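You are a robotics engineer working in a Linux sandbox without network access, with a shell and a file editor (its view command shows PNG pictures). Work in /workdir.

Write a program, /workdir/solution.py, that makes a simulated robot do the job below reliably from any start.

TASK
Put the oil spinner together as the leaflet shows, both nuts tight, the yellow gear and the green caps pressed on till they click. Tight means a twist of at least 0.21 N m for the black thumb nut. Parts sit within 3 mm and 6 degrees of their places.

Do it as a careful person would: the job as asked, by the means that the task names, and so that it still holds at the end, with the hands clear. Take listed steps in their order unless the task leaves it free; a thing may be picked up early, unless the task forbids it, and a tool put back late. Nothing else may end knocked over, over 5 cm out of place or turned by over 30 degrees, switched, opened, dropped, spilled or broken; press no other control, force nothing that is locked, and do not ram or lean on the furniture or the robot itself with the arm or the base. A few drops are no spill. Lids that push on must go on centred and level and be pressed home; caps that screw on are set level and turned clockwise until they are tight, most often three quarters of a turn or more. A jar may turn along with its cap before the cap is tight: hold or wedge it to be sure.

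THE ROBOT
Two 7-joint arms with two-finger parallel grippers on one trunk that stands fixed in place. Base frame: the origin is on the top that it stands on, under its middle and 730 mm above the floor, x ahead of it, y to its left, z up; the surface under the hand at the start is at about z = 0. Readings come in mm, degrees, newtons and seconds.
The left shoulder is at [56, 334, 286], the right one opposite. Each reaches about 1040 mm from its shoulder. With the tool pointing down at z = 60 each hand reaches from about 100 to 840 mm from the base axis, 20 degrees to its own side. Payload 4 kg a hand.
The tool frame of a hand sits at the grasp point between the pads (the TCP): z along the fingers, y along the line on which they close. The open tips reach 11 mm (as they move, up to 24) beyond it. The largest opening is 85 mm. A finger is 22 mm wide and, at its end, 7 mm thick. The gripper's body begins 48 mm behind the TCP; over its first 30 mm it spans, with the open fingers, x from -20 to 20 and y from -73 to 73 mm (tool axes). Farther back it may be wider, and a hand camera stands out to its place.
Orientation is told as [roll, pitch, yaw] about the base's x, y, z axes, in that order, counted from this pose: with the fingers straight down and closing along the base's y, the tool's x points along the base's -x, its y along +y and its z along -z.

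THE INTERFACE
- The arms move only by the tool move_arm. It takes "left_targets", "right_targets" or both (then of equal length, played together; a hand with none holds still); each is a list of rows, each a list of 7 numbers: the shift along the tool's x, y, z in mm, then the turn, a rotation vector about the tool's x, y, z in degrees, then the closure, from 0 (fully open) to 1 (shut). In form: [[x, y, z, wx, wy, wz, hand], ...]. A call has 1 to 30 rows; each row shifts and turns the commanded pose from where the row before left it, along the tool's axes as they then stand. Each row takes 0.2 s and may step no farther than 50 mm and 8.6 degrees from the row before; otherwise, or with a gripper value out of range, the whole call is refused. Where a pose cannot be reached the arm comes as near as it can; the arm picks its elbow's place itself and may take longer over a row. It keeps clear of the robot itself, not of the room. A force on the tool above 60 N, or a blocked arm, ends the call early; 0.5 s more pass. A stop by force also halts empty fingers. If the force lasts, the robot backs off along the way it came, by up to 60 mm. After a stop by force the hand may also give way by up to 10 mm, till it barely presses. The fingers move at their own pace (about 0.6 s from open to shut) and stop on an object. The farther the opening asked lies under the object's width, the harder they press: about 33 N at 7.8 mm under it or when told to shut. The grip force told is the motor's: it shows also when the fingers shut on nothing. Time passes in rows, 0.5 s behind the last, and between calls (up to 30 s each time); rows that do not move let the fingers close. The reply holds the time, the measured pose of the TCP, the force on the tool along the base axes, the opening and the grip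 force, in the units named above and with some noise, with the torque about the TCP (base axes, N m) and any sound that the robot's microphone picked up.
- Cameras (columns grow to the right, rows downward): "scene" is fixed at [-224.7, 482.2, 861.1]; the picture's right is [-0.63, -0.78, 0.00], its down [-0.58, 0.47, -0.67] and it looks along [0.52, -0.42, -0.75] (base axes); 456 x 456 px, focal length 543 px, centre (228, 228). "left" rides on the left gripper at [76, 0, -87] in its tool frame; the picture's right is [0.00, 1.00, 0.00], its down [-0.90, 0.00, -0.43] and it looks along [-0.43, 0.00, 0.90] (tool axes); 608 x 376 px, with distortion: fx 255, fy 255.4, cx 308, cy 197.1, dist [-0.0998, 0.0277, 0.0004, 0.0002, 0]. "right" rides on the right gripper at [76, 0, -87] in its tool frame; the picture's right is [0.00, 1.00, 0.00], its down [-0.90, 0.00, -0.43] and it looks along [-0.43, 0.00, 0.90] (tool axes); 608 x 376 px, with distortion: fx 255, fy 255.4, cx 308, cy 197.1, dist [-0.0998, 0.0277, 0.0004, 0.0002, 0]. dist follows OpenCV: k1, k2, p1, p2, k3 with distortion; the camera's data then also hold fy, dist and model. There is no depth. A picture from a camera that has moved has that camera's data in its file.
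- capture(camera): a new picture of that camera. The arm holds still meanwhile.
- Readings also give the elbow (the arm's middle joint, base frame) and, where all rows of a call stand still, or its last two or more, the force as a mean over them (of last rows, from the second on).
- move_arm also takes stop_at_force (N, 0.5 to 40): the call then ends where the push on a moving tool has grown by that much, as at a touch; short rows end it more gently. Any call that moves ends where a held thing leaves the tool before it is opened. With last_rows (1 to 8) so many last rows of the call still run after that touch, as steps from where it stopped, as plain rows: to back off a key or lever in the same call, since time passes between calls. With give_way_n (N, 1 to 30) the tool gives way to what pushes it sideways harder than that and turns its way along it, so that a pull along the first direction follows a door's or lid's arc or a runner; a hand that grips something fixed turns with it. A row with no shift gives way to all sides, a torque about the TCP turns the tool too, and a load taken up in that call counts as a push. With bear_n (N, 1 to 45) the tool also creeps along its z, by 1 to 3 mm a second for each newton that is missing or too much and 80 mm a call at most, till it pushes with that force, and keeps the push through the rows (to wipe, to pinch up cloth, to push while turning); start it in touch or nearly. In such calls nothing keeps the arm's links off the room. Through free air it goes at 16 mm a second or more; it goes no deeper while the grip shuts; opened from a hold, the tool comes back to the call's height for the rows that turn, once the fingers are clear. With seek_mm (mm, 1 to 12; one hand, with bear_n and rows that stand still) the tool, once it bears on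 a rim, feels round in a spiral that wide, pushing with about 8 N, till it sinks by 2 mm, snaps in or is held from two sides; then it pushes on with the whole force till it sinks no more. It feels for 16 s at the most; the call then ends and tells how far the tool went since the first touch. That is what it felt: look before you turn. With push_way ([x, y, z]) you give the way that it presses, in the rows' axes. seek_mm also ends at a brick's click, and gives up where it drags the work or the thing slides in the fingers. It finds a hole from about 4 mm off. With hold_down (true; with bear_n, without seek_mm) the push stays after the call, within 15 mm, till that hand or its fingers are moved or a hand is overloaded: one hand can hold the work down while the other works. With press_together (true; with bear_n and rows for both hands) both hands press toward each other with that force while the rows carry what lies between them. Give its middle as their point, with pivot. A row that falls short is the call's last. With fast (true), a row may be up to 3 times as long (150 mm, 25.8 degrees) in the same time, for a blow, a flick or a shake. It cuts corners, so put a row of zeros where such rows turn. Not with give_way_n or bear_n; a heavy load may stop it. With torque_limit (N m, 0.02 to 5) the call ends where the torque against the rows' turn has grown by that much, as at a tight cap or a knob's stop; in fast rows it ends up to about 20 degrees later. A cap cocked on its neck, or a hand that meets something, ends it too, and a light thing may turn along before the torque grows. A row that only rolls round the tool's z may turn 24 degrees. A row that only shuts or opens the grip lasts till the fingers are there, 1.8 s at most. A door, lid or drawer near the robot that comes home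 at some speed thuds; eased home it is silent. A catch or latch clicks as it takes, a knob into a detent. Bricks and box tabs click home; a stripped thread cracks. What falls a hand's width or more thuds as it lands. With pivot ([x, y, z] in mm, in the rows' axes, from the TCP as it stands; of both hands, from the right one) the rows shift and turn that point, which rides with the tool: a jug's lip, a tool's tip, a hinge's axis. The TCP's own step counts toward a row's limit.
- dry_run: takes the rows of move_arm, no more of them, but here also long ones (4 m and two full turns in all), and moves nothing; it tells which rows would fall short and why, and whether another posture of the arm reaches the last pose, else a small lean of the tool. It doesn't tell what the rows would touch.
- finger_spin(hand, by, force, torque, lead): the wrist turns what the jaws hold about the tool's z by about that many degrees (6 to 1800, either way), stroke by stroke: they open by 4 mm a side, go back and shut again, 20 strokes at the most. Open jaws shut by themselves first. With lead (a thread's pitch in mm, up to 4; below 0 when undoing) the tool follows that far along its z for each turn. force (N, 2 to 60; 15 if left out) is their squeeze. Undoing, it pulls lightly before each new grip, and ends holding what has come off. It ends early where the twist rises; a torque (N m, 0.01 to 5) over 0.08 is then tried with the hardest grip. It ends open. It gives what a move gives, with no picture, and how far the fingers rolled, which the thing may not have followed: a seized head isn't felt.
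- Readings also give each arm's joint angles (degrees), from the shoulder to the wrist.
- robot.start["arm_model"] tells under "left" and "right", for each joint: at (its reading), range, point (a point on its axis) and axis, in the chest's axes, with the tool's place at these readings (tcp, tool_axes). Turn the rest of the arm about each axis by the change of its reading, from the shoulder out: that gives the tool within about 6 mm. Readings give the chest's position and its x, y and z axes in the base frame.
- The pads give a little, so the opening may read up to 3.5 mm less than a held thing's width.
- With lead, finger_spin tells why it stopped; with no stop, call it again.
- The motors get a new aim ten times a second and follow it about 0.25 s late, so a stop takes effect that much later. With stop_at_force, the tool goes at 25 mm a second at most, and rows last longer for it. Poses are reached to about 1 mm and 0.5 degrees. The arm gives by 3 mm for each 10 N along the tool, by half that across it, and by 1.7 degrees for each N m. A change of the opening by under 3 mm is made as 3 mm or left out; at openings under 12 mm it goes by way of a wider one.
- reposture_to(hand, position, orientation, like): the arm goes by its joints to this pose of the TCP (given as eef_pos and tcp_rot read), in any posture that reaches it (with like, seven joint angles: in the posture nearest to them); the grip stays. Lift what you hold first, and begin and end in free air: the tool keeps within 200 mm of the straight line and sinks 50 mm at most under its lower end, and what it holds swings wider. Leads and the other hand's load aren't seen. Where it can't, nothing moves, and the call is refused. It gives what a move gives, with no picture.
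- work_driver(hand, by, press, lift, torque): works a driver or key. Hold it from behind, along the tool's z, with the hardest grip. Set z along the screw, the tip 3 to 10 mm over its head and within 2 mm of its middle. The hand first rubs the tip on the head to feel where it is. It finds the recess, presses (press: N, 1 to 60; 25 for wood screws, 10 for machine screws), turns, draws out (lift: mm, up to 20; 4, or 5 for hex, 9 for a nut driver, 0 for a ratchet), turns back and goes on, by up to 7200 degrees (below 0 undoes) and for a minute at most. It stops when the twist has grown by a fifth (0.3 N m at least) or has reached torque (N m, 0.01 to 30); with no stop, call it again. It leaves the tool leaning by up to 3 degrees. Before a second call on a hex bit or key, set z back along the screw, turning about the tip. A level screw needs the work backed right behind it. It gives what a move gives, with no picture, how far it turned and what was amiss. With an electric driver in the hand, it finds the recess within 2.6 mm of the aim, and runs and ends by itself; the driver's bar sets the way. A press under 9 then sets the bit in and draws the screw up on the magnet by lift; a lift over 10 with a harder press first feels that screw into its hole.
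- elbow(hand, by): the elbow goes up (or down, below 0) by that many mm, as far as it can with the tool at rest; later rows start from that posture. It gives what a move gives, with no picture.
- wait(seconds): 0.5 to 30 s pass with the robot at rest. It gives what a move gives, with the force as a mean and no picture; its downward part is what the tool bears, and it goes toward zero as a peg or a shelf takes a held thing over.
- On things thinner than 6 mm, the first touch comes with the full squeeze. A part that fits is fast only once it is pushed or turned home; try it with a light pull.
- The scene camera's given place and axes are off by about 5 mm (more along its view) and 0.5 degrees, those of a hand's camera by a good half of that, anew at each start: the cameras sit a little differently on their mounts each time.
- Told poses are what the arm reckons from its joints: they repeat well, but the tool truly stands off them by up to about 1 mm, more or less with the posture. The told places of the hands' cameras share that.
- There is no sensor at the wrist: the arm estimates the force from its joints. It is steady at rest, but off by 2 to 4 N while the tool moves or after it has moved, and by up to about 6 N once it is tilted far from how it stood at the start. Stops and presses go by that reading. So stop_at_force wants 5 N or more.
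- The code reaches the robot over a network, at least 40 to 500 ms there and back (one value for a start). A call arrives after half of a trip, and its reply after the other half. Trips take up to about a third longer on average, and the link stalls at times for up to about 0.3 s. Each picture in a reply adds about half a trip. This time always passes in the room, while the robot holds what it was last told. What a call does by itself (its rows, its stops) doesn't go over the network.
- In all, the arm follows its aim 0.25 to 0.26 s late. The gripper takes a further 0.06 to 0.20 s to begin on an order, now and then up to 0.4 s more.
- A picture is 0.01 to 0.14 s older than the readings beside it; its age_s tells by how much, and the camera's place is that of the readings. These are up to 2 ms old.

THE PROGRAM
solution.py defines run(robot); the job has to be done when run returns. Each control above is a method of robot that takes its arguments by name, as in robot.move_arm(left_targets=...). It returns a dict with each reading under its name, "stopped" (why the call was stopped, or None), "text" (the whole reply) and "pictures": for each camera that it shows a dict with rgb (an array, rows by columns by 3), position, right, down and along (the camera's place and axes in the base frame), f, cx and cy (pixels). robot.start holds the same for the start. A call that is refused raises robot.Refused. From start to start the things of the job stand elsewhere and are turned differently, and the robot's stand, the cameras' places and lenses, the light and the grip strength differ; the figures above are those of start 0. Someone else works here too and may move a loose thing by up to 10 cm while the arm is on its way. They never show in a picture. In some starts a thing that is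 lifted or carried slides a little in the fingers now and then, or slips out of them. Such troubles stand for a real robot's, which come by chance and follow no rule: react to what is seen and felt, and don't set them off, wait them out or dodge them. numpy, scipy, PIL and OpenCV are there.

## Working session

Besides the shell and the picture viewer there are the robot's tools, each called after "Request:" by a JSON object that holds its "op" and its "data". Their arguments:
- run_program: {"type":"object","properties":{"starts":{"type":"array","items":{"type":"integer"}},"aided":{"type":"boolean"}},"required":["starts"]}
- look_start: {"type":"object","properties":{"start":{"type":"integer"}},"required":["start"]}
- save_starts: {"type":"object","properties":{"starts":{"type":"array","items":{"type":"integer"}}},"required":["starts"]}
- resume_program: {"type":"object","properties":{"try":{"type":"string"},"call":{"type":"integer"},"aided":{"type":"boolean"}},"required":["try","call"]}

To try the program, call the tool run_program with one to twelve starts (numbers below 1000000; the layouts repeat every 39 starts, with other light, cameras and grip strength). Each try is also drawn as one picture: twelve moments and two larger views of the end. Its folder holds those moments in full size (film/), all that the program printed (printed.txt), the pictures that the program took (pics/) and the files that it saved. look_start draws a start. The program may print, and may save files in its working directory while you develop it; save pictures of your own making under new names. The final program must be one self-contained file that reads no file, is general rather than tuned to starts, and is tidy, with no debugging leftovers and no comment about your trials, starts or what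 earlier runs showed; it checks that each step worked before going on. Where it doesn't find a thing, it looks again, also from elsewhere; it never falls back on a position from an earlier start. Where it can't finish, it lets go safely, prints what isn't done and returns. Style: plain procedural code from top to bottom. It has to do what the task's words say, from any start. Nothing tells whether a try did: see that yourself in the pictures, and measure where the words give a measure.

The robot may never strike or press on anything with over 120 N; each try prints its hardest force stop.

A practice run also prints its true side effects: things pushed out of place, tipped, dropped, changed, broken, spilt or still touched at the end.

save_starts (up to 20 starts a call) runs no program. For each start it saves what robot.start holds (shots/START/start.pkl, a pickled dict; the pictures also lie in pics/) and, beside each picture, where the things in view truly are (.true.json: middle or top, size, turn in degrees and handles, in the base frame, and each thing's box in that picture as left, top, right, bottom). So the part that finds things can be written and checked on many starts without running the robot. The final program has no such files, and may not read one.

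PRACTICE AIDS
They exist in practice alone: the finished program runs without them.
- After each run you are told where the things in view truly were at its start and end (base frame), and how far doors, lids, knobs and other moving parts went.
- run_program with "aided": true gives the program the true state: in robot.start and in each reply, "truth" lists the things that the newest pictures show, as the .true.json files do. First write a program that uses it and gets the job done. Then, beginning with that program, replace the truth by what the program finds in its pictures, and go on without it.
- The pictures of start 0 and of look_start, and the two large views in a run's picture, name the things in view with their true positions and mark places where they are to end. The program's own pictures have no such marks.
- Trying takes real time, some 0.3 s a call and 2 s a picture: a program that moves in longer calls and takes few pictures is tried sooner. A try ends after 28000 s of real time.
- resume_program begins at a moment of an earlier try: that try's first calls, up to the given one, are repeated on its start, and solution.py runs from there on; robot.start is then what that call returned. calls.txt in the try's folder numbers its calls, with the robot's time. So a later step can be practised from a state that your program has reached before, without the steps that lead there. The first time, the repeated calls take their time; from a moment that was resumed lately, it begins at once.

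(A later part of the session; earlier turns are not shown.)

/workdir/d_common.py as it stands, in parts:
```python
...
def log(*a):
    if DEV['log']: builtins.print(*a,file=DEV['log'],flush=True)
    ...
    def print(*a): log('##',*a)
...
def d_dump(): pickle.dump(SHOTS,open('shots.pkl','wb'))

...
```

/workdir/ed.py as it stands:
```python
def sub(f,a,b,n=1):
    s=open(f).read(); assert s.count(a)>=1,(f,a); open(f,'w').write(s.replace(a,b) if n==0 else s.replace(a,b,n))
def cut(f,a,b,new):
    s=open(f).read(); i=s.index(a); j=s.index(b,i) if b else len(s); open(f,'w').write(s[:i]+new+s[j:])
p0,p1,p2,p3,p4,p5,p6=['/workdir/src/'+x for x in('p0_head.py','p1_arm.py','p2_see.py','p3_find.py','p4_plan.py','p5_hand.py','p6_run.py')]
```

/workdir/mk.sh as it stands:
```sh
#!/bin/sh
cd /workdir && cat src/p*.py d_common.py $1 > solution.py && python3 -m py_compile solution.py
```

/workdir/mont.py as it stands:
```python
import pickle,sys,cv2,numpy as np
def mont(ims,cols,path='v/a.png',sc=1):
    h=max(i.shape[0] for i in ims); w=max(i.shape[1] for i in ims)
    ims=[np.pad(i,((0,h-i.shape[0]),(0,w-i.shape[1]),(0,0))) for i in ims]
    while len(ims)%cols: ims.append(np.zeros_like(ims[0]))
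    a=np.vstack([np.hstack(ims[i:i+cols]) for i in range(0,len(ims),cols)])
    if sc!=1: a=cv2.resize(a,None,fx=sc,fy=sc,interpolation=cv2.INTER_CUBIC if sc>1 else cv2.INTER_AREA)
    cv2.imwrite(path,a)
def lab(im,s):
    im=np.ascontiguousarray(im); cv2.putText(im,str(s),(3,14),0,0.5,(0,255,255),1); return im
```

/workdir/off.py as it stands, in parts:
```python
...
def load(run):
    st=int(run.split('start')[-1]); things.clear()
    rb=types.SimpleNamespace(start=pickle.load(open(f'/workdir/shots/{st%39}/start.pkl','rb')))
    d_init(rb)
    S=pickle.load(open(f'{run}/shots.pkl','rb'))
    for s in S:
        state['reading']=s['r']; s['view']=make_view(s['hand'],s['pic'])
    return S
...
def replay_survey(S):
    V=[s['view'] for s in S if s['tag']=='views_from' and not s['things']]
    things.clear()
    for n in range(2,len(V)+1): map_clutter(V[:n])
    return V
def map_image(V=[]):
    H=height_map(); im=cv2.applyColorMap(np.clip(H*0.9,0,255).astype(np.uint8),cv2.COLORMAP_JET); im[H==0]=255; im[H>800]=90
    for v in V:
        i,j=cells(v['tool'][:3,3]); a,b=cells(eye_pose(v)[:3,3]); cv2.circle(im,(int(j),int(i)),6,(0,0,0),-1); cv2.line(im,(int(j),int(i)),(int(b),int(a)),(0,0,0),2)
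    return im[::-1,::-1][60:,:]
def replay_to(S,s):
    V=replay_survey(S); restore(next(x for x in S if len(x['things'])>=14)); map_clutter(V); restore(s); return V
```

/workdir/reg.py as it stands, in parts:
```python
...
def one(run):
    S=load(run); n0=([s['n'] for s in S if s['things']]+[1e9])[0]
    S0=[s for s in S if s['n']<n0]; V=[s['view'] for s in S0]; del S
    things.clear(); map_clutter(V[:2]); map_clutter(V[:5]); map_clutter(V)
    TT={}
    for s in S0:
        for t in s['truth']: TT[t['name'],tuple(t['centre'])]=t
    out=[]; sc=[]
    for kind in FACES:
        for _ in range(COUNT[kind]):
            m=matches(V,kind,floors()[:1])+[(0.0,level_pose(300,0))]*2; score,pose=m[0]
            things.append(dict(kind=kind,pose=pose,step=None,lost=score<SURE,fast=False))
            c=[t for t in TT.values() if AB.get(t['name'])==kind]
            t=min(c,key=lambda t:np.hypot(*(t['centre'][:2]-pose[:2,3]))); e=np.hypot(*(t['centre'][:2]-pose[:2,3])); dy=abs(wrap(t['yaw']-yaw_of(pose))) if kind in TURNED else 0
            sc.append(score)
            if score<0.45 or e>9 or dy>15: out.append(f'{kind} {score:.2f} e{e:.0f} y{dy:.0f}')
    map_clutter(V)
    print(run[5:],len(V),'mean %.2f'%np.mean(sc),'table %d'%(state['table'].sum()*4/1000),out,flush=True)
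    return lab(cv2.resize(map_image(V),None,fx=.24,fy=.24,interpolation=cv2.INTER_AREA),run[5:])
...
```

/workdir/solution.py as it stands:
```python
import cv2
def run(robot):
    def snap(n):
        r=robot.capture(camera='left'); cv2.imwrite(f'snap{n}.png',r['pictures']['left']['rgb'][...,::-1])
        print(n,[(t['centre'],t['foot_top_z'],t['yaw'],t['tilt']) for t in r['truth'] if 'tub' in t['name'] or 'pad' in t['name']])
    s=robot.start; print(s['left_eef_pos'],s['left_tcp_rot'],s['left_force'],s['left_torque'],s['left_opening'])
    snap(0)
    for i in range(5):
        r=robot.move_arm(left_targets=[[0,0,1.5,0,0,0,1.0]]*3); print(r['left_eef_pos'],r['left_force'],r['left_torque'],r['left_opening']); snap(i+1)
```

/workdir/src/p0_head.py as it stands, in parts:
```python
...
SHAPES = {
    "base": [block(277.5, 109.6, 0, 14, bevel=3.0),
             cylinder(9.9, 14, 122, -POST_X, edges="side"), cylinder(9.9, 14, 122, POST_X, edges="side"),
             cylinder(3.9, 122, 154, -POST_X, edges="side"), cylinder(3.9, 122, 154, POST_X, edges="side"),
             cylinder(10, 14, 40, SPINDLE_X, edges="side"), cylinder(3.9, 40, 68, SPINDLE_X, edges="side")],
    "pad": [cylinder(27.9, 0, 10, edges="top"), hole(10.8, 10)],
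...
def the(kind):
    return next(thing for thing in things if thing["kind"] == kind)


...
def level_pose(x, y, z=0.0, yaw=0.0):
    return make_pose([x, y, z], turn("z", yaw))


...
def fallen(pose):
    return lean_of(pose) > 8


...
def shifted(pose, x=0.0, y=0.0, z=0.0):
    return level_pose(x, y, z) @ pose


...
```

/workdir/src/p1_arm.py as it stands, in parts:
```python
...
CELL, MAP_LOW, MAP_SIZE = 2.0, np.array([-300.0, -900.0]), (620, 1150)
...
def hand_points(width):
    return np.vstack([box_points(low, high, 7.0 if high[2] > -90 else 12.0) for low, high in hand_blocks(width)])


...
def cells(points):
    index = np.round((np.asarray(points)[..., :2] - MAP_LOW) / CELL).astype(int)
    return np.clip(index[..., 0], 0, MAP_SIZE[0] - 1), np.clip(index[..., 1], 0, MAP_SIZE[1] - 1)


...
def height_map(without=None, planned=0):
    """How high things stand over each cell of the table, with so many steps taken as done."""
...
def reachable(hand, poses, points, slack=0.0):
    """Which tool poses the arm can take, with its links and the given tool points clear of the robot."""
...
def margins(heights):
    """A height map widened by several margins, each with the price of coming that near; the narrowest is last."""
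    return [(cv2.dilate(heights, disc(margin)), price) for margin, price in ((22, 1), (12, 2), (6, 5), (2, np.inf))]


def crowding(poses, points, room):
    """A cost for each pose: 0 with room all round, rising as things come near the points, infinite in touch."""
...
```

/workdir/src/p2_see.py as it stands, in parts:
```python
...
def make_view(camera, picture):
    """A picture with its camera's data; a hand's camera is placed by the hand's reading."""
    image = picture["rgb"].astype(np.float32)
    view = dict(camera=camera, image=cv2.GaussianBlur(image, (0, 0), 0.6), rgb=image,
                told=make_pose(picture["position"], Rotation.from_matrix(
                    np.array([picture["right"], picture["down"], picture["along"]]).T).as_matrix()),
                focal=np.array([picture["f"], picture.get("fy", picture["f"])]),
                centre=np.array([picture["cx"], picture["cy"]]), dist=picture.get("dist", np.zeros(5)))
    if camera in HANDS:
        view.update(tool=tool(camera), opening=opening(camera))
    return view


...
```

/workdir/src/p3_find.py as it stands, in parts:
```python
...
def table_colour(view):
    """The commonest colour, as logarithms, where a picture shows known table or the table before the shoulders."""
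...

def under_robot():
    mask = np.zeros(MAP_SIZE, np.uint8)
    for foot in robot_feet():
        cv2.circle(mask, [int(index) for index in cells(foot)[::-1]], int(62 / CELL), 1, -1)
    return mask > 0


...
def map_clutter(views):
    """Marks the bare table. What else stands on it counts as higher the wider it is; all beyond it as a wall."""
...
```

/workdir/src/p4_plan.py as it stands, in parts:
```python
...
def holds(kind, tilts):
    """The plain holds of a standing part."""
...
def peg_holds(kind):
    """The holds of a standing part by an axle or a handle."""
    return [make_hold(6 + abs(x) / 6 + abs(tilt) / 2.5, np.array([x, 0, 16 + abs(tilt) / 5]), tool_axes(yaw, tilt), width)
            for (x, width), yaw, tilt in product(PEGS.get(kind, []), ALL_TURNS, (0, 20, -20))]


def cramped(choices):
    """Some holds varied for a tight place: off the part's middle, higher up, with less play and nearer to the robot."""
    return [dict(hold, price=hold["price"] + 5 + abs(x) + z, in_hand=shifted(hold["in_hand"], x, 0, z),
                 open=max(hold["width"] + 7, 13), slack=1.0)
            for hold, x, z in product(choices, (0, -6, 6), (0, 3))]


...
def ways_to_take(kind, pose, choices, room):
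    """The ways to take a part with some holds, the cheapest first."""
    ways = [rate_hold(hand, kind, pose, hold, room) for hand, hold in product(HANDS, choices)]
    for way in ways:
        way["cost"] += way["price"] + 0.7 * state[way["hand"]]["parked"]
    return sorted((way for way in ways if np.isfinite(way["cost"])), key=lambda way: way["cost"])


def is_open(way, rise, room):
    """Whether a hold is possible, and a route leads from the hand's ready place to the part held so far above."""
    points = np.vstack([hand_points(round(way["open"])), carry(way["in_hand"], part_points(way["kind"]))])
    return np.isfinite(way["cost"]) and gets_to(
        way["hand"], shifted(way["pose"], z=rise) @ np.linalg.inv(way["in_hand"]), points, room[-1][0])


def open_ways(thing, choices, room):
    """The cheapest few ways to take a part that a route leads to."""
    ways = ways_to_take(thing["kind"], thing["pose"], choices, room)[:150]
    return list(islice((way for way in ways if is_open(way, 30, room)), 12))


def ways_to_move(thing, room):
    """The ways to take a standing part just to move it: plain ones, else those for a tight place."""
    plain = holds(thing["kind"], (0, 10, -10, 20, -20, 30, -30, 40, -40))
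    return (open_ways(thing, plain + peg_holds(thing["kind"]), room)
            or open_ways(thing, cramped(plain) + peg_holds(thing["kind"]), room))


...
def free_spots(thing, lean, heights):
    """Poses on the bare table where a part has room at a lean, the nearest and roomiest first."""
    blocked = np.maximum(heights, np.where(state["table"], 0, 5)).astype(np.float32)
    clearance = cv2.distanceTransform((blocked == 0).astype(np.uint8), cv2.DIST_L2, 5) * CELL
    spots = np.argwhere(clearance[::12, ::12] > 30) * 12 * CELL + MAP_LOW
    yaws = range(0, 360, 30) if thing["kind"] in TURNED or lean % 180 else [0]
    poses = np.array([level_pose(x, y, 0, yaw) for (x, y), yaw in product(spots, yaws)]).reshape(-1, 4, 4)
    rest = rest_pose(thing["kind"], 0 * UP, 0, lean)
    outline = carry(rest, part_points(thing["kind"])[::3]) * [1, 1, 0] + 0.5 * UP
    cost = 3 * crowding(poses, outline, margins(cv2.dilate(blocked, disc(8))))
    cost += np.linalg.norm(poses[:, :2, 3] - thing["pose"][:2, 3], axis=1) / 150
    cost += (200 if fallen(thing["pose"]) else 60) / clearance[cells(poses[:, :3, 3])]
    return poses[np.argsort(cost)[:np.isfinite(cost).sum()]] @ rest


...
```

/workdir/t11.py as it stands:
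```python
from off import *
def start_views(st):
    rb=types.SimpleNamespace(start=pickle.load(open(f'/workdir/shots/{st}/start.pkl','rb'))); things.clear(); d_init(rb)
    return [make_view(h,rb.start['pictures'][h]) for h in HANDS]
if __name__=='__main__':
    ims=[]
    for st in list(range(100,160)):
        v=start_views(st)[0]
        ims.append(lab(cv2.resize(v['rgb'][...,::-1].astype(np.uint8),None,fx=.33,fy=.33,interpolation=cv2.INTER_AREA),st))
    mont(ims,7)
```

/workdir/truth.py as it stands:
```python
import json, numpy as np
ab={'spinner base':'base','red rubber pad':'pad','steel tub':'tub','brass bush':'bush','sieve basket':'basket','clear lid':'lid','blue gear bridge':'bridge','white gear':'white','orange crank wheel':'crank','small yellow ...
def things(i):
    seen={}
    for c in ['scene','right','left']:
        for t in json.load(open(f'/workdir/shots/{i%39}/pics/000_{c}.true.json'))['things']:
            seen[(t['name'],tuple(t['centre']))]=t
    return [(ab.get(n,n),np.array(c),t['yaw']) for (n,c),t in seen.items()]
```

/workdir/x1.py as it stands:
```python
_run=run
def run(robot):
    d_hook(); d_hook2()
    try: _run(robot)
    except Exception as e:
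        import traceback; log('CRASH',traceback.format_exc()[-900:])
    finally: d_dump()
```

View /workdir/v/a.png

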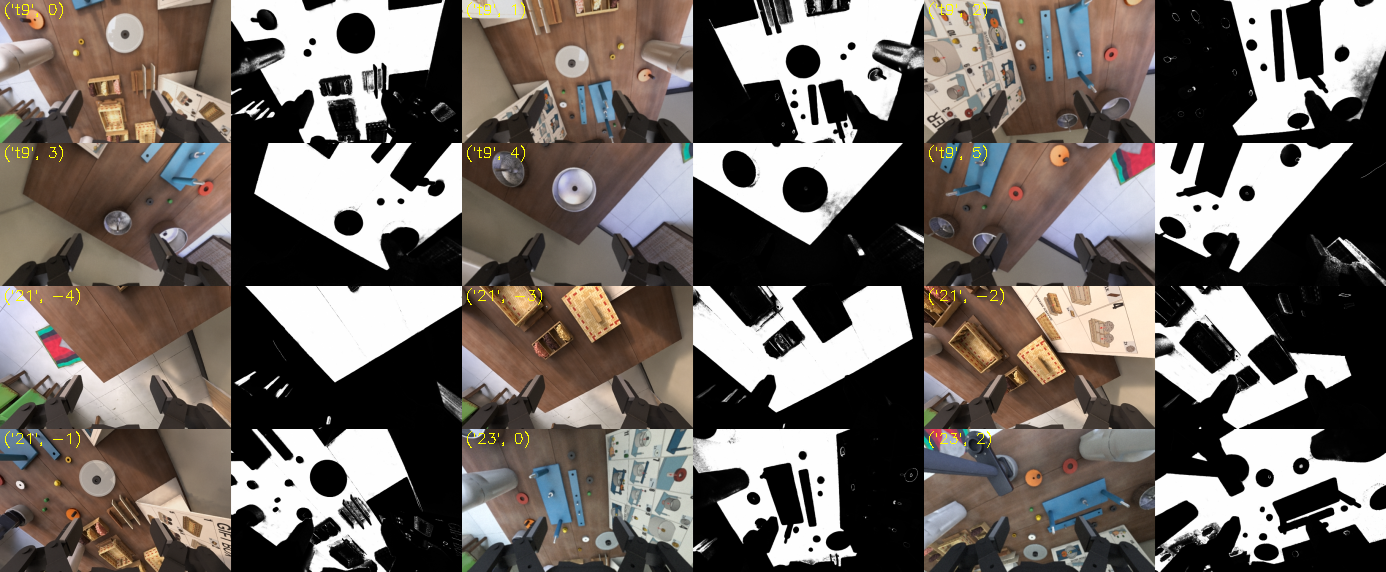

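```bash
cd /workdir && cat > t10.py <<'E'
from off import *
ims=[]
for run in ('runs/023_start9','runs/029_start21'):
    S=load(run); n0=[s['n'] for s in S if s['things']][0]; S=[s for s in S if s['n']<n0]; V=[s['view'] for s in S]
    map_clutter(V[:2]); map_clutter(V[:5]); print([np.exp(table_colour(v)).round().tolist() for v in V[5:]]); map_clutter(V)
    ims.append(cv2.resize(map_image(V),None,fx=.4,fy=.4))
    S=load(run); S=[s for s in S if s['n']<n0]; V=replay_survey(S)
    ims.append(cv2.resize(map_image(V),None,fx=.4,fy=.4))
    print([(v['camera'][0],v['tool'][:2,3].round().tolist()) for v in V])
S=load('runs/029_start23'); V=replay_to(S,S[-1]); ims.append(cv2.resize(map_image()[250:,450:900],None,fx=1,fy=1))
t=the('crank'); t['pose']=level_pose(84,47,0,152); t['lost']=False
ims.append(cv2.resize(S[-1]['view']['rgb'][...,::-1].astype(np.uint8),None,fx=.75,fy=.75))
room=margins(height_map(t))
plain = holds("crank", (0, 10, -10, 20, -20, 30, -30, 40, -40))
for nm,ch in (('plain',plain),('peg',peg_holds('crank')),('cramped',cramped(plain))):
    tools=np.array([t['pose']@np.linalg.inv(h['in_hand']) for h in ch]); pts=hand_points(round(ch[0]['open']))
    for hand in HANDS:
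        a=reachable(hand,tools,pts,ch[0]['slack']); b=reachable(hand,shifted(tools,z=50),pts,ch[0]['slack']); c=np.isfinite(crowding(tools,pts,room))
        print(nm,hand,len(ch),a.sum(),(a&b).sum(),c.sum(),(a&b&c).sum())
    w=ways_to_take('crank',t['pose'],ch,room); print(len(w),sum(is_open(x,30,room) for x in w[:30]))
mont(ims,3)
E
python3 t10.py
```

```text
[[122.0, 95.0, 83.0], [105.0, 78.0, 64.0], [145.0, 108.0, 87.0], [147.0, 110.0, 88.0], [142.0, 108.0, 87.0], [128.0, 95.0, 77.0], [113.0, 78.0, 58.0], [124.0, 86.0, 65.0], [112.0, 78.0, 59.0], [149.0, 104.0, 79.0], [123.0, 88.0, 69.0], [144.0, 101.0, 77.0]]
[('l', [369.0, 280.0]), ('l', [370.0, 281.0]), ('l', [424.0, 586.0]), ('l', [409.0, 878.0]), ('l', [92.0, 900.0]), ('l', [55.0, 584.0]), ('l', [52.0, 108.0]), ('l', [561.0, 118.0]), ('l', [586.0, 341.0]), ('l', [517.0, 695.0]), ('l', [337.0, 108.0]), ('r', [370.0, -280.0]), ('r', [370.0, -281.0]), ('r', [592.0, -390.0]), ('r', [64.0, -116.0]), ('r', [236.0, -437.0]), ('r', [560.0, -151.0])]
[[114.0, 83.0, 66.0], [125.0, 95.0, 80.0], [117.0, 89.0, 76.0], [125.0, 95.0, 81.0], [121.0, 91.0, 77.0], [115.0, 95.0, 80.0], [176.0, 139.0, 98.0], [107.0, 78.0, 51.0], [110.0, 81.0, 66.0]]
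[('l', [370.0, 281.0]), ('l', [370.0, 281.0]), ('l', [111.0, 129.0]), ('l', [375.0, 53.0]), ('l', [438.0, 513.0]), ('r', [370.0, -281.0]), ('r', [370.0, -280.0]), ('r', [62.0, -117.0]), ('r', [308.0, -423.0]), ('r', [101.0, -532.0]), ('r', [72.0, -836.0]), ('r', [333.0, -726.0]), ('r', [475.0, -593.0]), ('r', [490.0, -141.0])]
plain left 90 1 1 84 0
plain right 90 5 5 84 0
0 0
peg left 72 0 0 72 0
peg right 72 0 0 72 0
0 0
cramped left 540 37 35 488 1
cramped right 540 37 35 488 1
2 0
```

View /workdir/v/a.png

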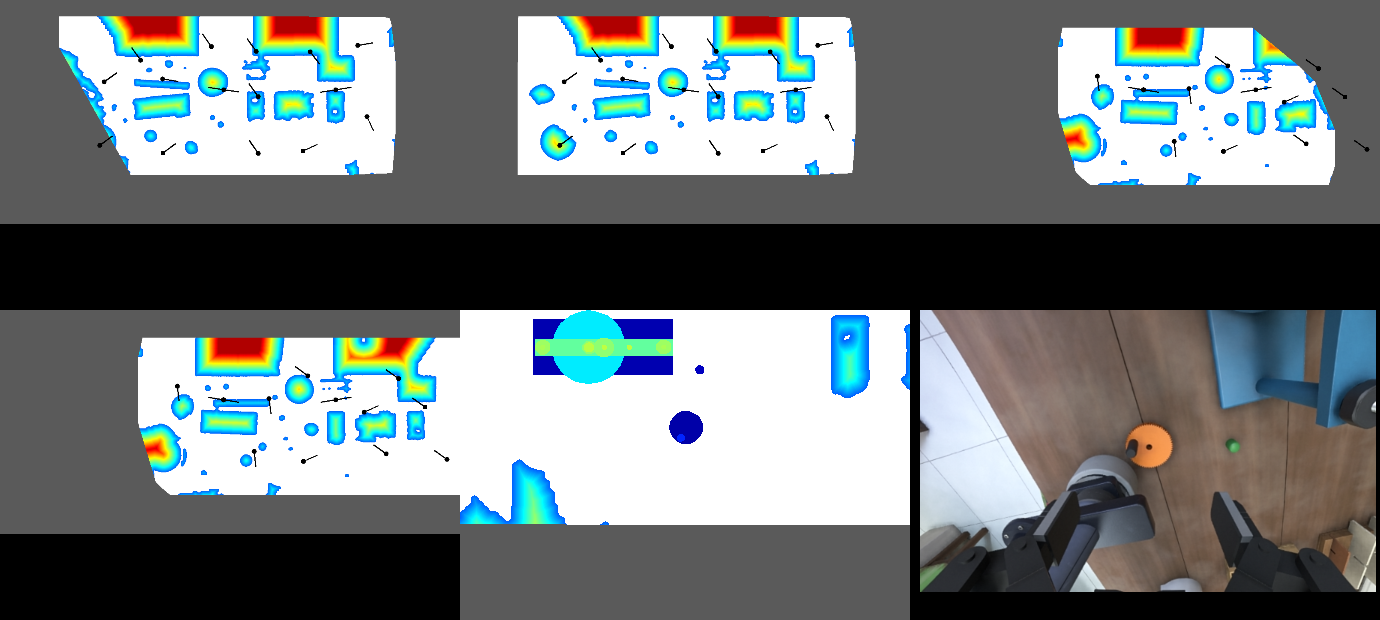

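```bash
cd /workdir && grep -n '"rgb"\|rgb=' src/*.py; python3 - <<'E'
from ed import *
sub(p2,'''    image = picture["rgb"].astype(np.float32)
    view = dict(camera=camera, image=cv2.GaussianBlur(image, (0, 0), 0.6), rgb=image,
''','''    view = dict(camera=camera, image=cv2.GaussianBlur(picture["rgb"].astype(np.float32), (0, 0), 0.6),
''')
sub('off.py',"s['view']=make_view(s['hand'],s['pic'])","s['view']=dict(make_view(s['hand'],s['pic']),rgb=s['pic']['rgb'])")
sub('t11.py',"[make_view(h,rb.start['pictures'][h]) for","[dict(make_view(h,rb.start['pictures'][h]),rgb=rb.start['pictures'][h]['rgb']) for")
sub('reg.py',"things.clear(); map_clutter(V[:2]); map_clutter(V[:5]); map_clutter(V)","replay_survey(S0)")
sub('x1.py',"finally: d_dump()","finally:\n        import resource; log('## rss',resource.getrusage(0).ru_maxrss//1000,'cpu',round(time.process_time())); d_dump()")
sub(p3,"def under_robot():","def under_robot(radius=62):")
sub(p3,"int(62 / CELL), 1, -1)\n    return mask > 0","int(radius / CELL), 1, -1)\n    return mask > 0")
sub(p4,'''    cost += (200 if fallen(thing["pose"]) else 60) / clearance[cells(poses[:, :3, 3])]
''','''    cost += (200 if fallen(thing["pose"]) else 60) / clearance[cells(poses[:, :3, 3])]
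    cost += 2 * under_robot(200)[cells(poses[:, :3, 3])]
''')
sub(p4,"ALL_TURNS, (0, 20, -20))]","ALL_TURNS, (0, 20, -20, 35, -35))]")
sub(p4,'''    plain = holds(thing["kind"], (0, 10, -10, 20, -20, 30, -30, 40, -40))
    return (open_ways(thing, plain + peg_holds(thing["kind"]), room)
            or open_ways(thing, cramped(plain) + peg_holds(thing["kind"]), room))
''','''    plain = holds(thing["kind"], (0, 10, -10, 20, -20, 30, -30, 40, -40)) + peg_holds(thing["kind"])
    return open_ways(thing, plain, room) or open_ways(thing, cramped(plain), room)
''')
E
cat > t14.py <<'E'
# where round the mast can a part be taken?
from off import *
import time
S=load('runs/029_start23'); V=replay_to(S,S[-1]); del S
for kind in sys.argv[1:]:
    t=the(kind); t['step']=None; t['lost']=False; old=t['pose']; r=SHAPES[kind][0]['r']
    for d in (52+r,64+r,80+r,100+r):
        row=''
        for a in range(-90,91,30):
            ok=0
            for yaw in ((0,120,240) if kind=='crank' else (0,)):
                t['pose']=level_pose(d*np.cos(np.radians(a)),d*np.sin(np.radians(a)),0,yaw)
                ok+=bool(ways_to_move(t,margins(height_map(t))))
            row+=f' {ok}'
        print(kind,round(d),row,flush=True)
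    t['pose']=old
E
time (timeout 550 python3 t14.py crank > v/c.txt & timeout 550 python3 t14.py cap white > v/d.txt; wait); cat v/c.txt v/d.txt
```

```text
src/p2_see.py:12:    image = picture["rgb"].astype(np.float32)
src/p2_see.py:13:    view = dict(camera=camera, image=cv2.GaussianBlur(image, (0, 0), 0.6), rgb=image,
crank 84  0 0 0 2 1 0 0
crank 96  0 0 0 3 2 0 0
crank 112  3 3 3 3 3 3 3
crank 132  3 3 3 3 3 3 3
cap 60  0 0 0 0 0 0 0
cap 72  0 0 0 0 0 0 0
cap 88  1 1 1 1 0 1 1
cap 108  1 1 1 1 0 1 1
white 71  0 0 0 0 0 0 0
white 83  0 0 0 0 0 0 0
white 99  1 1 1 1 0 1 1
white 119  1 1 1 1 0 1 1
real	7m31.374s
user	8m22.894s
sys	0m0.667s
```

```bash
cd /workdir && ./mk.sh x1.py
```

```text
(no output)
```

Request:
{"op": "run_program", "data": {"starts": [22,24,25,30,31,32], "aided": true}}

```text
start 22: the program ran to its end; ended at 1726 s after 777 calls; force stops 0; side effects: none; picture: runs/034_start22/film.png
truly, at the start (base frame, mm): spinner base middle [302.0, 209.0, 77.0], turned -92.0 degrees; red rubber pad middle [135.0, -134.0, 5.0], turned -96.0 degrees; steel tub middle [139.0, 478.0, 37.0], turned 75.0 degrees; brass bush middle [124.0, 179.0, 5.0], turned 33.0 degrees; sieve basket middle [338.0, 504.0, 50.0], turned -105.0 degrees; clear lid middle [502.0, -105.0, 13.0], turned 2.0 degrees; blue gear bridge middle [416.0, 211.0, 19.0], turned 81.0 degrees; white gear middle [180.0, 169.0, 6.0], turned 122.0 degrees; orange crank wheel middle [96.0, 56.0, 23.0], turned 89.0 degrees; small yellow gear middle [394.0, -21.0, 12.0], turned -79.0 degrees; black thumb nut middle [305.0, 391.0, 8.0], turned -174.0 degrees; black thumb nut middle [138.0, 251.0, 8.0], turned -51.0 degrees; green axle cap middle [338.0,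 24.0, 9.0], turned -108.0 degrees; green axle cap middle [261.0, -6.0, 9.0], turned 147.0 degrees; pink fried cracker middle [346.0, -280.0, 38.0], turned -90.0 degrees; yellow fried cracker middle [290.0, -280.0, 38.0], turned -90.0 degrees
truly, at the end (base frame, mm): spinner base middle [302.0, 209.0, 77.0], turned -92.0 degrees; steel tub middle [303.0, 238.0, 61.0], turned 42.0 degrees; sieve basket middle [303.0, 238.0, 100.0], turned -154.0 degrees; clear lid middle [303.0, 238.0, 105.0], turned 30.0 degrees; blue gear bridge middle [302.0, 208.0, 141.0], turned -93.0 degrees; white gear middle [302.0, 208.0, 140.0], turned 150.0 degrees; orange crank wheel middle [300.0, 158.0, 157.0], turned -92.0 degrees; small yellow gear middle [303.0, 238.0, 147.0], turned -116.0 degrees; black thumb nut middle [297.0, 88.0, 142.0], turned 34.0 degrees; black thumb nut middle [306.0, 330.0, 142.0], turned -20.0 degrees; green axle cap middle [302.0, 207.0, 156.0], turned -129.0 degrees; green axle cap middle [300.0, 157.0, 156.0], turned -175.0 degrees

start 24: the program ran to its end; ended at 1616 s after 728 calls; force stops 0; side effects: none; picture: runs/034_start24/film.png
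truly, at the start (base frame, mm): spinner base middle [290.0, 209.0, 77.0], turned -95.0 degrees; red rubber pad middle [108.0, -112.0, 5.0], turned -99.0 degrees; steel tub middle [266.0, 476.0, 37.0], turned -60.0 degrees; brass bush middle [362.0, -131.0, 5.0], turned -11.0 degrees; sieve basket middle [497.0, 539.0, 50.0], turned 74.0 degrees; clear lid middle [523.0, -120.0, 13.0], turned 66.0 degrees; blue gear bridge middle [393.0, 152.0, 19.0], turned -92.0 degrees; white gear middle [276.0, -22.0, 6.0], turned 129.0 degrees; orange crank wheel middle [201.0, -50.0, 23.0], turned -97.0 degrees; small yellow gear middle [394.0, -62.0, 12.0], turned 101.0 degrees; black thumb nut middle [119.0, 188.0, 8.0], turned 105.0 degrees; black thumb nut middle [465.0, 292.0, 8.0], turned 156.0 degrees; green axle cap middle [464.0, 431.0, 9.0], turned -20.0 degrees; green axle cap middle [471.0, 246.0, 9.0], turned 24.0 degrees; leaflet middle [610.0, 206.0, 133.0], turned -90.0 degrees
truly, at the end (base frame, mm): spinner base middle [290.0, 209.0, 77.0], turned -95.0 degrees; steel tub middle [292.0, 238.0, 61.0], turned -154.0 degrees; sieve basket middle [292.0, 238.0, 100.0], turned 24.0 degrees; clear lid middle [293.0, 238.0, 105.0], turned 91.0 degrees; blue gear bridge middle [290.0, 210.0, 141.0], turned -95.0 degrees; white gear middle [290.0, 209.0, 140.0], turned 169.0 degrees; orange crank wheel middle [286.0, 159.0, 157.0], turned -95.0 degrees; small yellow gear middle [292.0, 238.0, 147.0], turned 64.0 degrees; black thumb nut middle [300.0, 330.0, 142.0], turned -11.0 degrees; black thumb nut middle [280.0, 89.0, 142.0], turned -71.0 degrees; green axle cap middle [290.0, 209.0, 156.0], turned 123.0 degrees; green axle cap middle [286.0, 159.0,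 156.0], turned 120.0 degrees

start 25: the program ran to its end; ended at 1472 s after 629 calls; force stops 0; side effects: none; picture: runs/034_start25/film.png
truly, at the start (base frame, mm): spinner base middle [174.0, 39.0, 77.0], turned 76.0 degrees; red rubber pad middle [475.0, -63.0, 5.0], turned -27.0 degrees; steel tub middle [215.0, 358.0, 37.0], turned -86.0 degrees; brass bush middle [361.0, -407.0, 5.0], turned 114.0 degrees; sieve basket middle [463.0, 364.0, 50.0], turned 158.0 degrees; clear lid middle [437.0, -274.0, 13.0], turned -89.0 degrees; blue gear bridge middle [405.0, 11.0, 19.0], turned -90.0 degrees; white gear middle [199.0, -151.0, 6.0], turned 22.0 degrees; orange crank wheel middle [232.0, -291.0, 23.0], turned 22.0 degrees; small yellow gear middle [309.0, 41.0, 12.0], turned 51.0 degrees; black thumb nut middle [336.0, 153.0, 8.0], turned -109.0 degrees; black thumb nut middle [335.0, 256.0, 8.0], turned -6.0 degrees; green axle cap middle [470.0, -128.0, 9.0], turned 15.0 degrees; green axle cap middle [279.0, -160.0, 9.0], turned 150.0 degrees; leaflet middle [634.0, 10.0, 133.0], turned -90.0 degrees; long cream divider middle [508.0, -480.0, 27.0], turned -90.0 degrees
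truly, at the end (base frame, mm): spinner base middle [174.0, 39.0, 77.0], turned 76.0 degrees; steel tub middle [167.0, 11.0, 61.0], turned -90.0 degrees; sieve basket middle [167.0, 11.0, 100.0], turned 86.0 degrees; clear lid middle [167.0, 11.0, 105.0], turned -34.0 degrees; blue gear bridge middle [174.0, 40.0, 141.0], turned 76.0 degrees; white gear middle [175.0, 41.0, 140.0], turned 7.0 degrees; orange crank wheel middle [186.0, 90.0, 157.0], turned 76.0 degrees; small yellow gear middle [167.0, 11.0, 147.0], turned 90.0 degrees; black thumb nut middle [203.0, 157.0, 142.0], turned -121.0 degrees; black thumb nut middle [146.0, -78.0, 142.0], turned -20.0 degrees; green axle cap middle [175.0, 41.0, 156.0], turned 90.0 degrees; green axle cap middle [186.0, 90.0, 156.0], turned 99.0 degrees

start 30: the program ran to its end; ended at 1696 s after 775 calls; force stops 0; side effects: none; picture: runs/034_start30/film.png
truly, at the start (base frame, mm): spinner base middle [306.0, 47.0, 77.0], turned -93.0 degrees; red rubber pad middle [149.0, -170.0, 5.0], turned 39.0 degrees; steel tub middle [226.0, 385.0, 37.0], turned -42.0 degrees; brass bush middle [463.0, -110.0, 5.0], turned -123.0 degrees; sieve basket middle [443.0, 402.0, 50.0], turned 128.0 degrees; clear lid middle [502.0, -245.0, 13.0], turned 0.0 degrees; blue gear bridge middle [405.0, 61.0, 19.0], turned -90.0 degrees; white gear middle [132.0, -13.0, 6.0], turned 88.0 degrees; orange crank wheel middle [310.0, -184.0, 23.0], turned -145.0 degrees; small yellow gear middle [489.0, -29.0, 12.0], turned -89.0 degrees; black thumb nut middle [483.0, 186.0, 8.0], turned 176.0 degrees; black thumb nut middle [452.0, 136.0, 8.0], turned -87.0 degrees; green axle cap middle [187.0, 13.0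, 9.0], turned 54.0 degrees; green axle cap middle [473.0, 63.0, 9.0], turned 148.0 degrees; leaflet middle [626.0, 91.0, 133.0], turned -90.0 degrees; pink fried cracker middle [346.0, -430.0, 38.0], turned -90.0 degrees
truly, at the end (base frame, mm): spinner base middle [306.0, 47.0, 77.0], turned -93.0 degrees; steel tub middle [308.0, 75.0, 61.0], turned 1.0 degrees; sieve basket middle [307.0, 75.0, 100.0], turned 62.0 degrees; clear lid middle [307.0, 75.0, 105.0], turned 36.0 degrees; blue gear bridge middle [306.0, 46.0, 141.0], turned -92.0 degrees; white gear middle [306.0, 45.0, 140.0], turned 161.0 degrees; orange crank wheel middle [304.0, -5.0, 157.0], turned -92.0 degrees; small yellow gear middle [307.0, 75.0, 147.0], turned 179.0 degrees; black thumb nut middle [312.0, 168.0, 142.0], turned 11.0 degrees; black thumb nut middle [301.0, -74.0, 142.0], turned 126.0 degrees; green axle cap middle [304.0, -5.0, 156.0], turned 106.0 degrees; green axle cap middle [306.0, 45.0, 156.0], turned -124.0 degrees

start 31: the program ran to its end; ended at 1275 s after 609 calls; force stops 0; side effects: none; picture: runs/034_start31/film.png
truly, at the start (base frame, mm): spinner base middle [291.0, 162.0, 77.0], turned -86.0 degrees; red rubber pad middle [68.0, -142.0, 5.0], turned 47.0 degrees; steel tub middle [231.0, 428.0, 37.0], turned 128.0 degrees; brass bush middle [287.0, -56.0, 5.0], turned 122.0 degrees; sieve basket middle [529.0, 459.0, 50.0], turned -175.0 degrees; clear lid middle [371.0, -183.0, 13.0], turned -71.0 degrees; blue gear bridge middle [406.0, 112.0, 19.0], turned -94.0 degrees; white gear middle [196.0, -112.0, 6.0], turned 146.0 degrees; orange crank wheel middle [155.0, 97.0, 23.0], turned 43.0 degrees; small yellow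 gear middle [365.0, -59.0, 12.0], turned -123.0 degrees; black thumb nut middle [413.0, 326.0, 8.0], turned 7.0 degrees; black thumb nut middle [466.0, 349.0, 8.0], turned -49.0 degrees; green axle cap middle [460.0, 190.0, 9.0], turned -110.0 degrees; green axle cap middle [468.0, 25.0, 9.0], turned 60.0 degrees; leaflet middle [634.0, 110.0, 133.0], turned -90.0 degrees; pink fried cracker middle [346.0, -380.0, 38.0], turned -90.0 degrees
truly, at the end (base frame, mm): spinner base middle [291.0, 162.0, 77.0], turned -86.0 degrees; steel tub middle [289.0, 190.0, 61.0], turned -2.0 degrees; sieve basket middle [289.0, 191.0, 100.0], turned 142.0 degrees; clear lid middle [289.0, 191.0, 105.0], turned -36.0 degrees; blue gear bridge middle [292.0, 162.0, 141.0], turned -85.0 degrees; white gear middle [292.0, 161.0, 140.0], turned 151.0 degrees; orange crank wheel middle [296.0, 111.0, 157.0], turned -86.0 degrees; small yellow gear middle [289.0, 191.0, 147.0], turned -147.0 degrees; black thumb nut middle [301.0, 41.0, 142.0], turned -77.0 degrees; black thumb nut middle [282.0, 282.0, 142.0], turned -88.0 degrees; green axle cap middle [292.0, 161.0, 156.0], turned -78.0 degrees; green axle cap middle [296.0, 111.0, 156.0], turned 5.0 degrees

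start 32: the program ran to its end; ended at 1709 s after 670 calls; force stops 0; side effects: none; picture: runs/034_start32/film.png
truly, at the start (base frame, mm): spinner base middle [145.0, 620.0, 77.0], turned -18.0 degrees; red rubber pad middle [237.0, 476.0, 5.0], turned 81.0 degrees; steel tub middle [195.0, 868.0, 37.0], turned -117.0 degrees; brass bush middle [353.0, 119.0, 5.0], turned -13.0 degrees; sieve basket middle [400.0, 813.0, 50.0], turned 168.0 degrees; clear lid middle [439.0, 257.0, 13.0], turned -91.0 degrees; blue gear bridge middle [330.0, 511.0, 19.0], turned -89.0 degrees; white gear middle [392.0, 456.0, 6.0], turned 101.0 degrees; orange crank wheel middle [192.0, 204.0, 23.0], turned -23.0 degrees; small yellow gear middle [335.0, 260.0, 12.0], turned -75.0 degrees; black thumb nut middle [465.0, 648.0, 8.0], turned -11.0 degrees; black thumb nut middle [470.0, 459.0, 8.0], turned -71.0 degrees; green axle cap middle [486.0, 514.0, 9.0], turned 124.0 degrees; green axle cap middle [489.0, 567.0, 9.0], turned 67.0 degrees; leaflet middle [634.0, 510.0, 133.0], turned -90.0 degrees; pink fried cracker middle [346.0, 20.0, 38.0], turned -90.0 degrees
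truly, at the end (base frame, mm): spinner base middle [145.0, 620.0, 77.0], turned -18.0 degrees; steel tub middle [118.0, 628.0, 61.0], turned -148.0 degrees; sieve basket middle [118.0, 629.0, 100.0], turned 174.0 degrees; clear lid middle [118.0, 629.0, 105.0], turned 5.0 degrees; blue gear bridge middle [146.0, 620.0, 141.0], turned -18.0 degrees; white gear middle [146.0, 620.0, 140.0], turned -112.0 degrees; orange crank wheel middle [195.0, 604.0, 157.0], turned -18.0 degrees; small yellow gear middle [118.0, 629.0, 147.0], turned 71.0 degrees; black thumb nut middle [30.0, 657.0, 142.0], turned -85.0 degrees; black thumb nut middle [260.0, 583.0, 142.0], turned -47.0 degrees; green axle cap middle [147.0, 620.0, 156.0], turned 85.0 degrees; green axle cap middle [194.0, 604.0, 156.0], turned -111.0 degrees
```

```bash
cd /workdir && python3 rep.py 031 | cut -c1-180 | awk '/=====/{n=0} {n++; if(n<30) print}'
```

```text
(no output)
```

```bash
cd /workdir; ls runs | tail -22 | tr '\n' ' '; python3 rep.py 034 | cut -c1-180 | awk '/=====/{n=0} {n++; if(n<30) print}'
```

```text
028_start14 028_start15 028_start16 028_start17 028_start18 028_start19 028_start20 029_start21 029_start22 029_start23 029_start24 029_start25 029_start26 029_start27 029_start29 030_start25 034_start22 034_start24 034_start25 034_start30 034_start31 034_start32 ===== 034_start22
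   18 hold bri:r1 true [-91.5, -1.1, 2.8] 1 used [0.0, 0.0, 0.0] sup 0.27
   19 ## red pad: the gear bridge has shifted in the fingers
   23 LOCATE bridge 0.82 [447.0, 273.0, -0.0] 89 [([446.0, 273.0], 0.0, 90.0, 0)] [0.19, 0.12]
   24 ## LIES bridge 3 lean 0 sup 0.69 ev 184 col 0.95 [446.0, 273.0, -0.0] [([446.0, 273.0], 0.0, 90.0, 0)]
   231 ## The oil spinner is together.
   232 ## rss 527 cpu 77
   bri:r1 bri:l0 pad:l1 tub:l1 bus:r1 bas:l0 lid:l0 bri:l0 nut:l13/t30 nut:l0 nut:l8/t20 nut:l0 yel:l0 whi:r1 cra:r8/t20 cra:r0 cap:r4 cap:r1
===== 034_start24
   4 LOCATE tub 0.41 [264.0, 479.0, -0.0] 0 [([266.0, 476.0], 0.0, -60.0, 0)] [0.1, 0.09]
   9 LOCATE yellow 0.41 [399.0, -60.0, 0.0] 0 [([394.0, -62.0], 0.0, 101.0, 0)] [0.27, 0.21]
   38 ## steel tub: the steel tub is not where it was
   39 LOCATE tub 0.78 [332.0, 457.0, 0.0] 0 [([333.0, 456.0], 0.0, -61.0, 0)] [0.13, 0.11]
   40 ## LIES tub 3 lean 0 sup 0.66 ev 114 col -1.00 [332.0, 457.0, 0.0] [([333.0, 456.0], 0.0, -61.0, 0)]
   100 hold bri:l1 true [2.6, -0.1, 0.4] 4 used [1.8, -0.4, -6.8] sup 0.62
   211 ## The oil spinner is together.
   212 ## rss 553 cpu 65
   bri:r1 pad:l3/t8 tub:l0 tub:l0 bus:l1 bas:l0 lid:l0 bri:l1 nut:r2 nut:l2 nut:l9 yel:l0 whi:l1 cra:l0 cap:l2 cap:l3
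===== 034_start25
   33 hold tub:r0 true [0.9, 2.5, 3.4] 1 used [0.0, 0.0, 0.0] sup 0.63
   190 ## The oil spinner is together.
   191 ## rss 372 cpu 45
   pad:r1 tub:r0 bus:r5/t8 bas:l0 lid:r1 bri:r0 nut:r0 nut:r0 yel:r0 whi:l2 cra:l0 cap:l2 cap:l1
===== 034_start30
   22 ## LIES bridge 3 lean 0 sup 0.68 ev 179 col 0.86 [180.0, 203.0, 0.0] [([180.0, 203.0], 0.0, 29.0, 0)]
   29 hold pad:l0 true [-0.0, -0.1, -0.3] 0 used [-1.7, -0.1, 2.5] sup 0.63
   31 hold pad:l0 true [1.6, -0.5, -2.7] 0 used [0.0, 0.0, 0.0] sup 0.59
   40 ## steel tub: the steel tub is not where it was
   41 LOCATE tub 0.49 [194.0, 466.0, 0.0] 0 [([192.0, 469.0], 0.0, -42.0, 0)] [0.17, 0.11]
   42 ## LIES tub 1 lean 0 sup 0.59 ev 26 col -1.00 [194.0, 468.0, 0.0] [([192.0, 469.0], 0.0, -42.0, 0)]
   51 hold tub:l2 true [2.7, -2.0, 1.3] 1 used [0.0, 0.0, 0.0] sup 0.51
   104 hold bri:r0 true [1.0, -0.0, 3.0] 0 used [0.0, 0.0, 0.0] sup 0.7
   209 ## The oil spinner is together.
   210 ## rss 398 cpu 73
   bri:r6 pad:l0 tub:r0 tub:l2 bus:l0 bas:l0 lid:r1 bri:r0 nut:r2 nut:r1 yel:r4 whi:r9/t20 whi:l1 cra:l1 cap:l2 cap:l1
===== 034_start31
   6 LOCATE crank 0.71 [162.0, 96.0, -0.0] 46 [([155.0, 97.0], 0.0, 43.0, 0)] [0.06, 0.06]
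   35 hold tub:l0 true [0.6, 1.5, 6.4] 1 used [0.1, 0.6, 5.3] sup 0.58
   60 hold bas:l0 true [-1.7, 0.2, 3.2] 0 used [0.1, 0.4, 4.6] sup 0.78
   183 ## The oil spinner is together.
   184 ## rss 464 cpu 56
   pad:l1 tub:l0 bus:l0 bas:l0 lid:l0 bri:l6 nut:l0 nut:l0 yel:l0 whi:l0 cra:r1 cap:r1 cap:r2
===== 034_start32
   112 nut 374 t954 follow/travel l [328.2, 564.7, 180.6] op 19.5 0.1 z=152.1 ['heard: thud', 'stopped in row 14 (left hand): the held thing left the tool; the commanded pose is no
   113 ## thumb nut: the left hand did not arrive (stopped in row 14 (left hand): the held thing left the tool; the commanded pose is now the measured one)
   115 LOCATE nut 0.90 [340.0, 559.0, -0.0] 0 [([341.0, 558.0], 0.0, -59.0, 0)] [0.11, 0.07]
   116 ## LIES nut 3 lean 0 sup 0.63 ev 34 col 0.69 [340.0, 558.0, -0.0] [([341.0, 558.0], 0.0, -59.0, 0)]
   145 ## yellow gear: the yellow gear is not home
   147 yellow 483 t1328 set_fingers/make_fast l [129.9, 649.1, 214.7] op 0.0 17.2  
   148 yellow 493 t1353 lower/make_fast l [117.9, 629.2, 182.9] op 0.0 17.1  
   149 yellow 494 t1358 lower/make_fast l [118.4, 630.7, 181.4] op 0.0 12.9  ['heard: snap', 'stopped in row 17 (left hand): FORCE']
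   210 ## The oil spinner is together.
   211 ## rss 496 cpu 56
   pad:l5/t8 tub:l0 bus:l1 bas:l0 lid:l0 bri:l0 nut:l1 nut:l3 nut:l3 yel:l1 whi:l0 cra:r1 cra:l1 cap:l3 cap:l3
```

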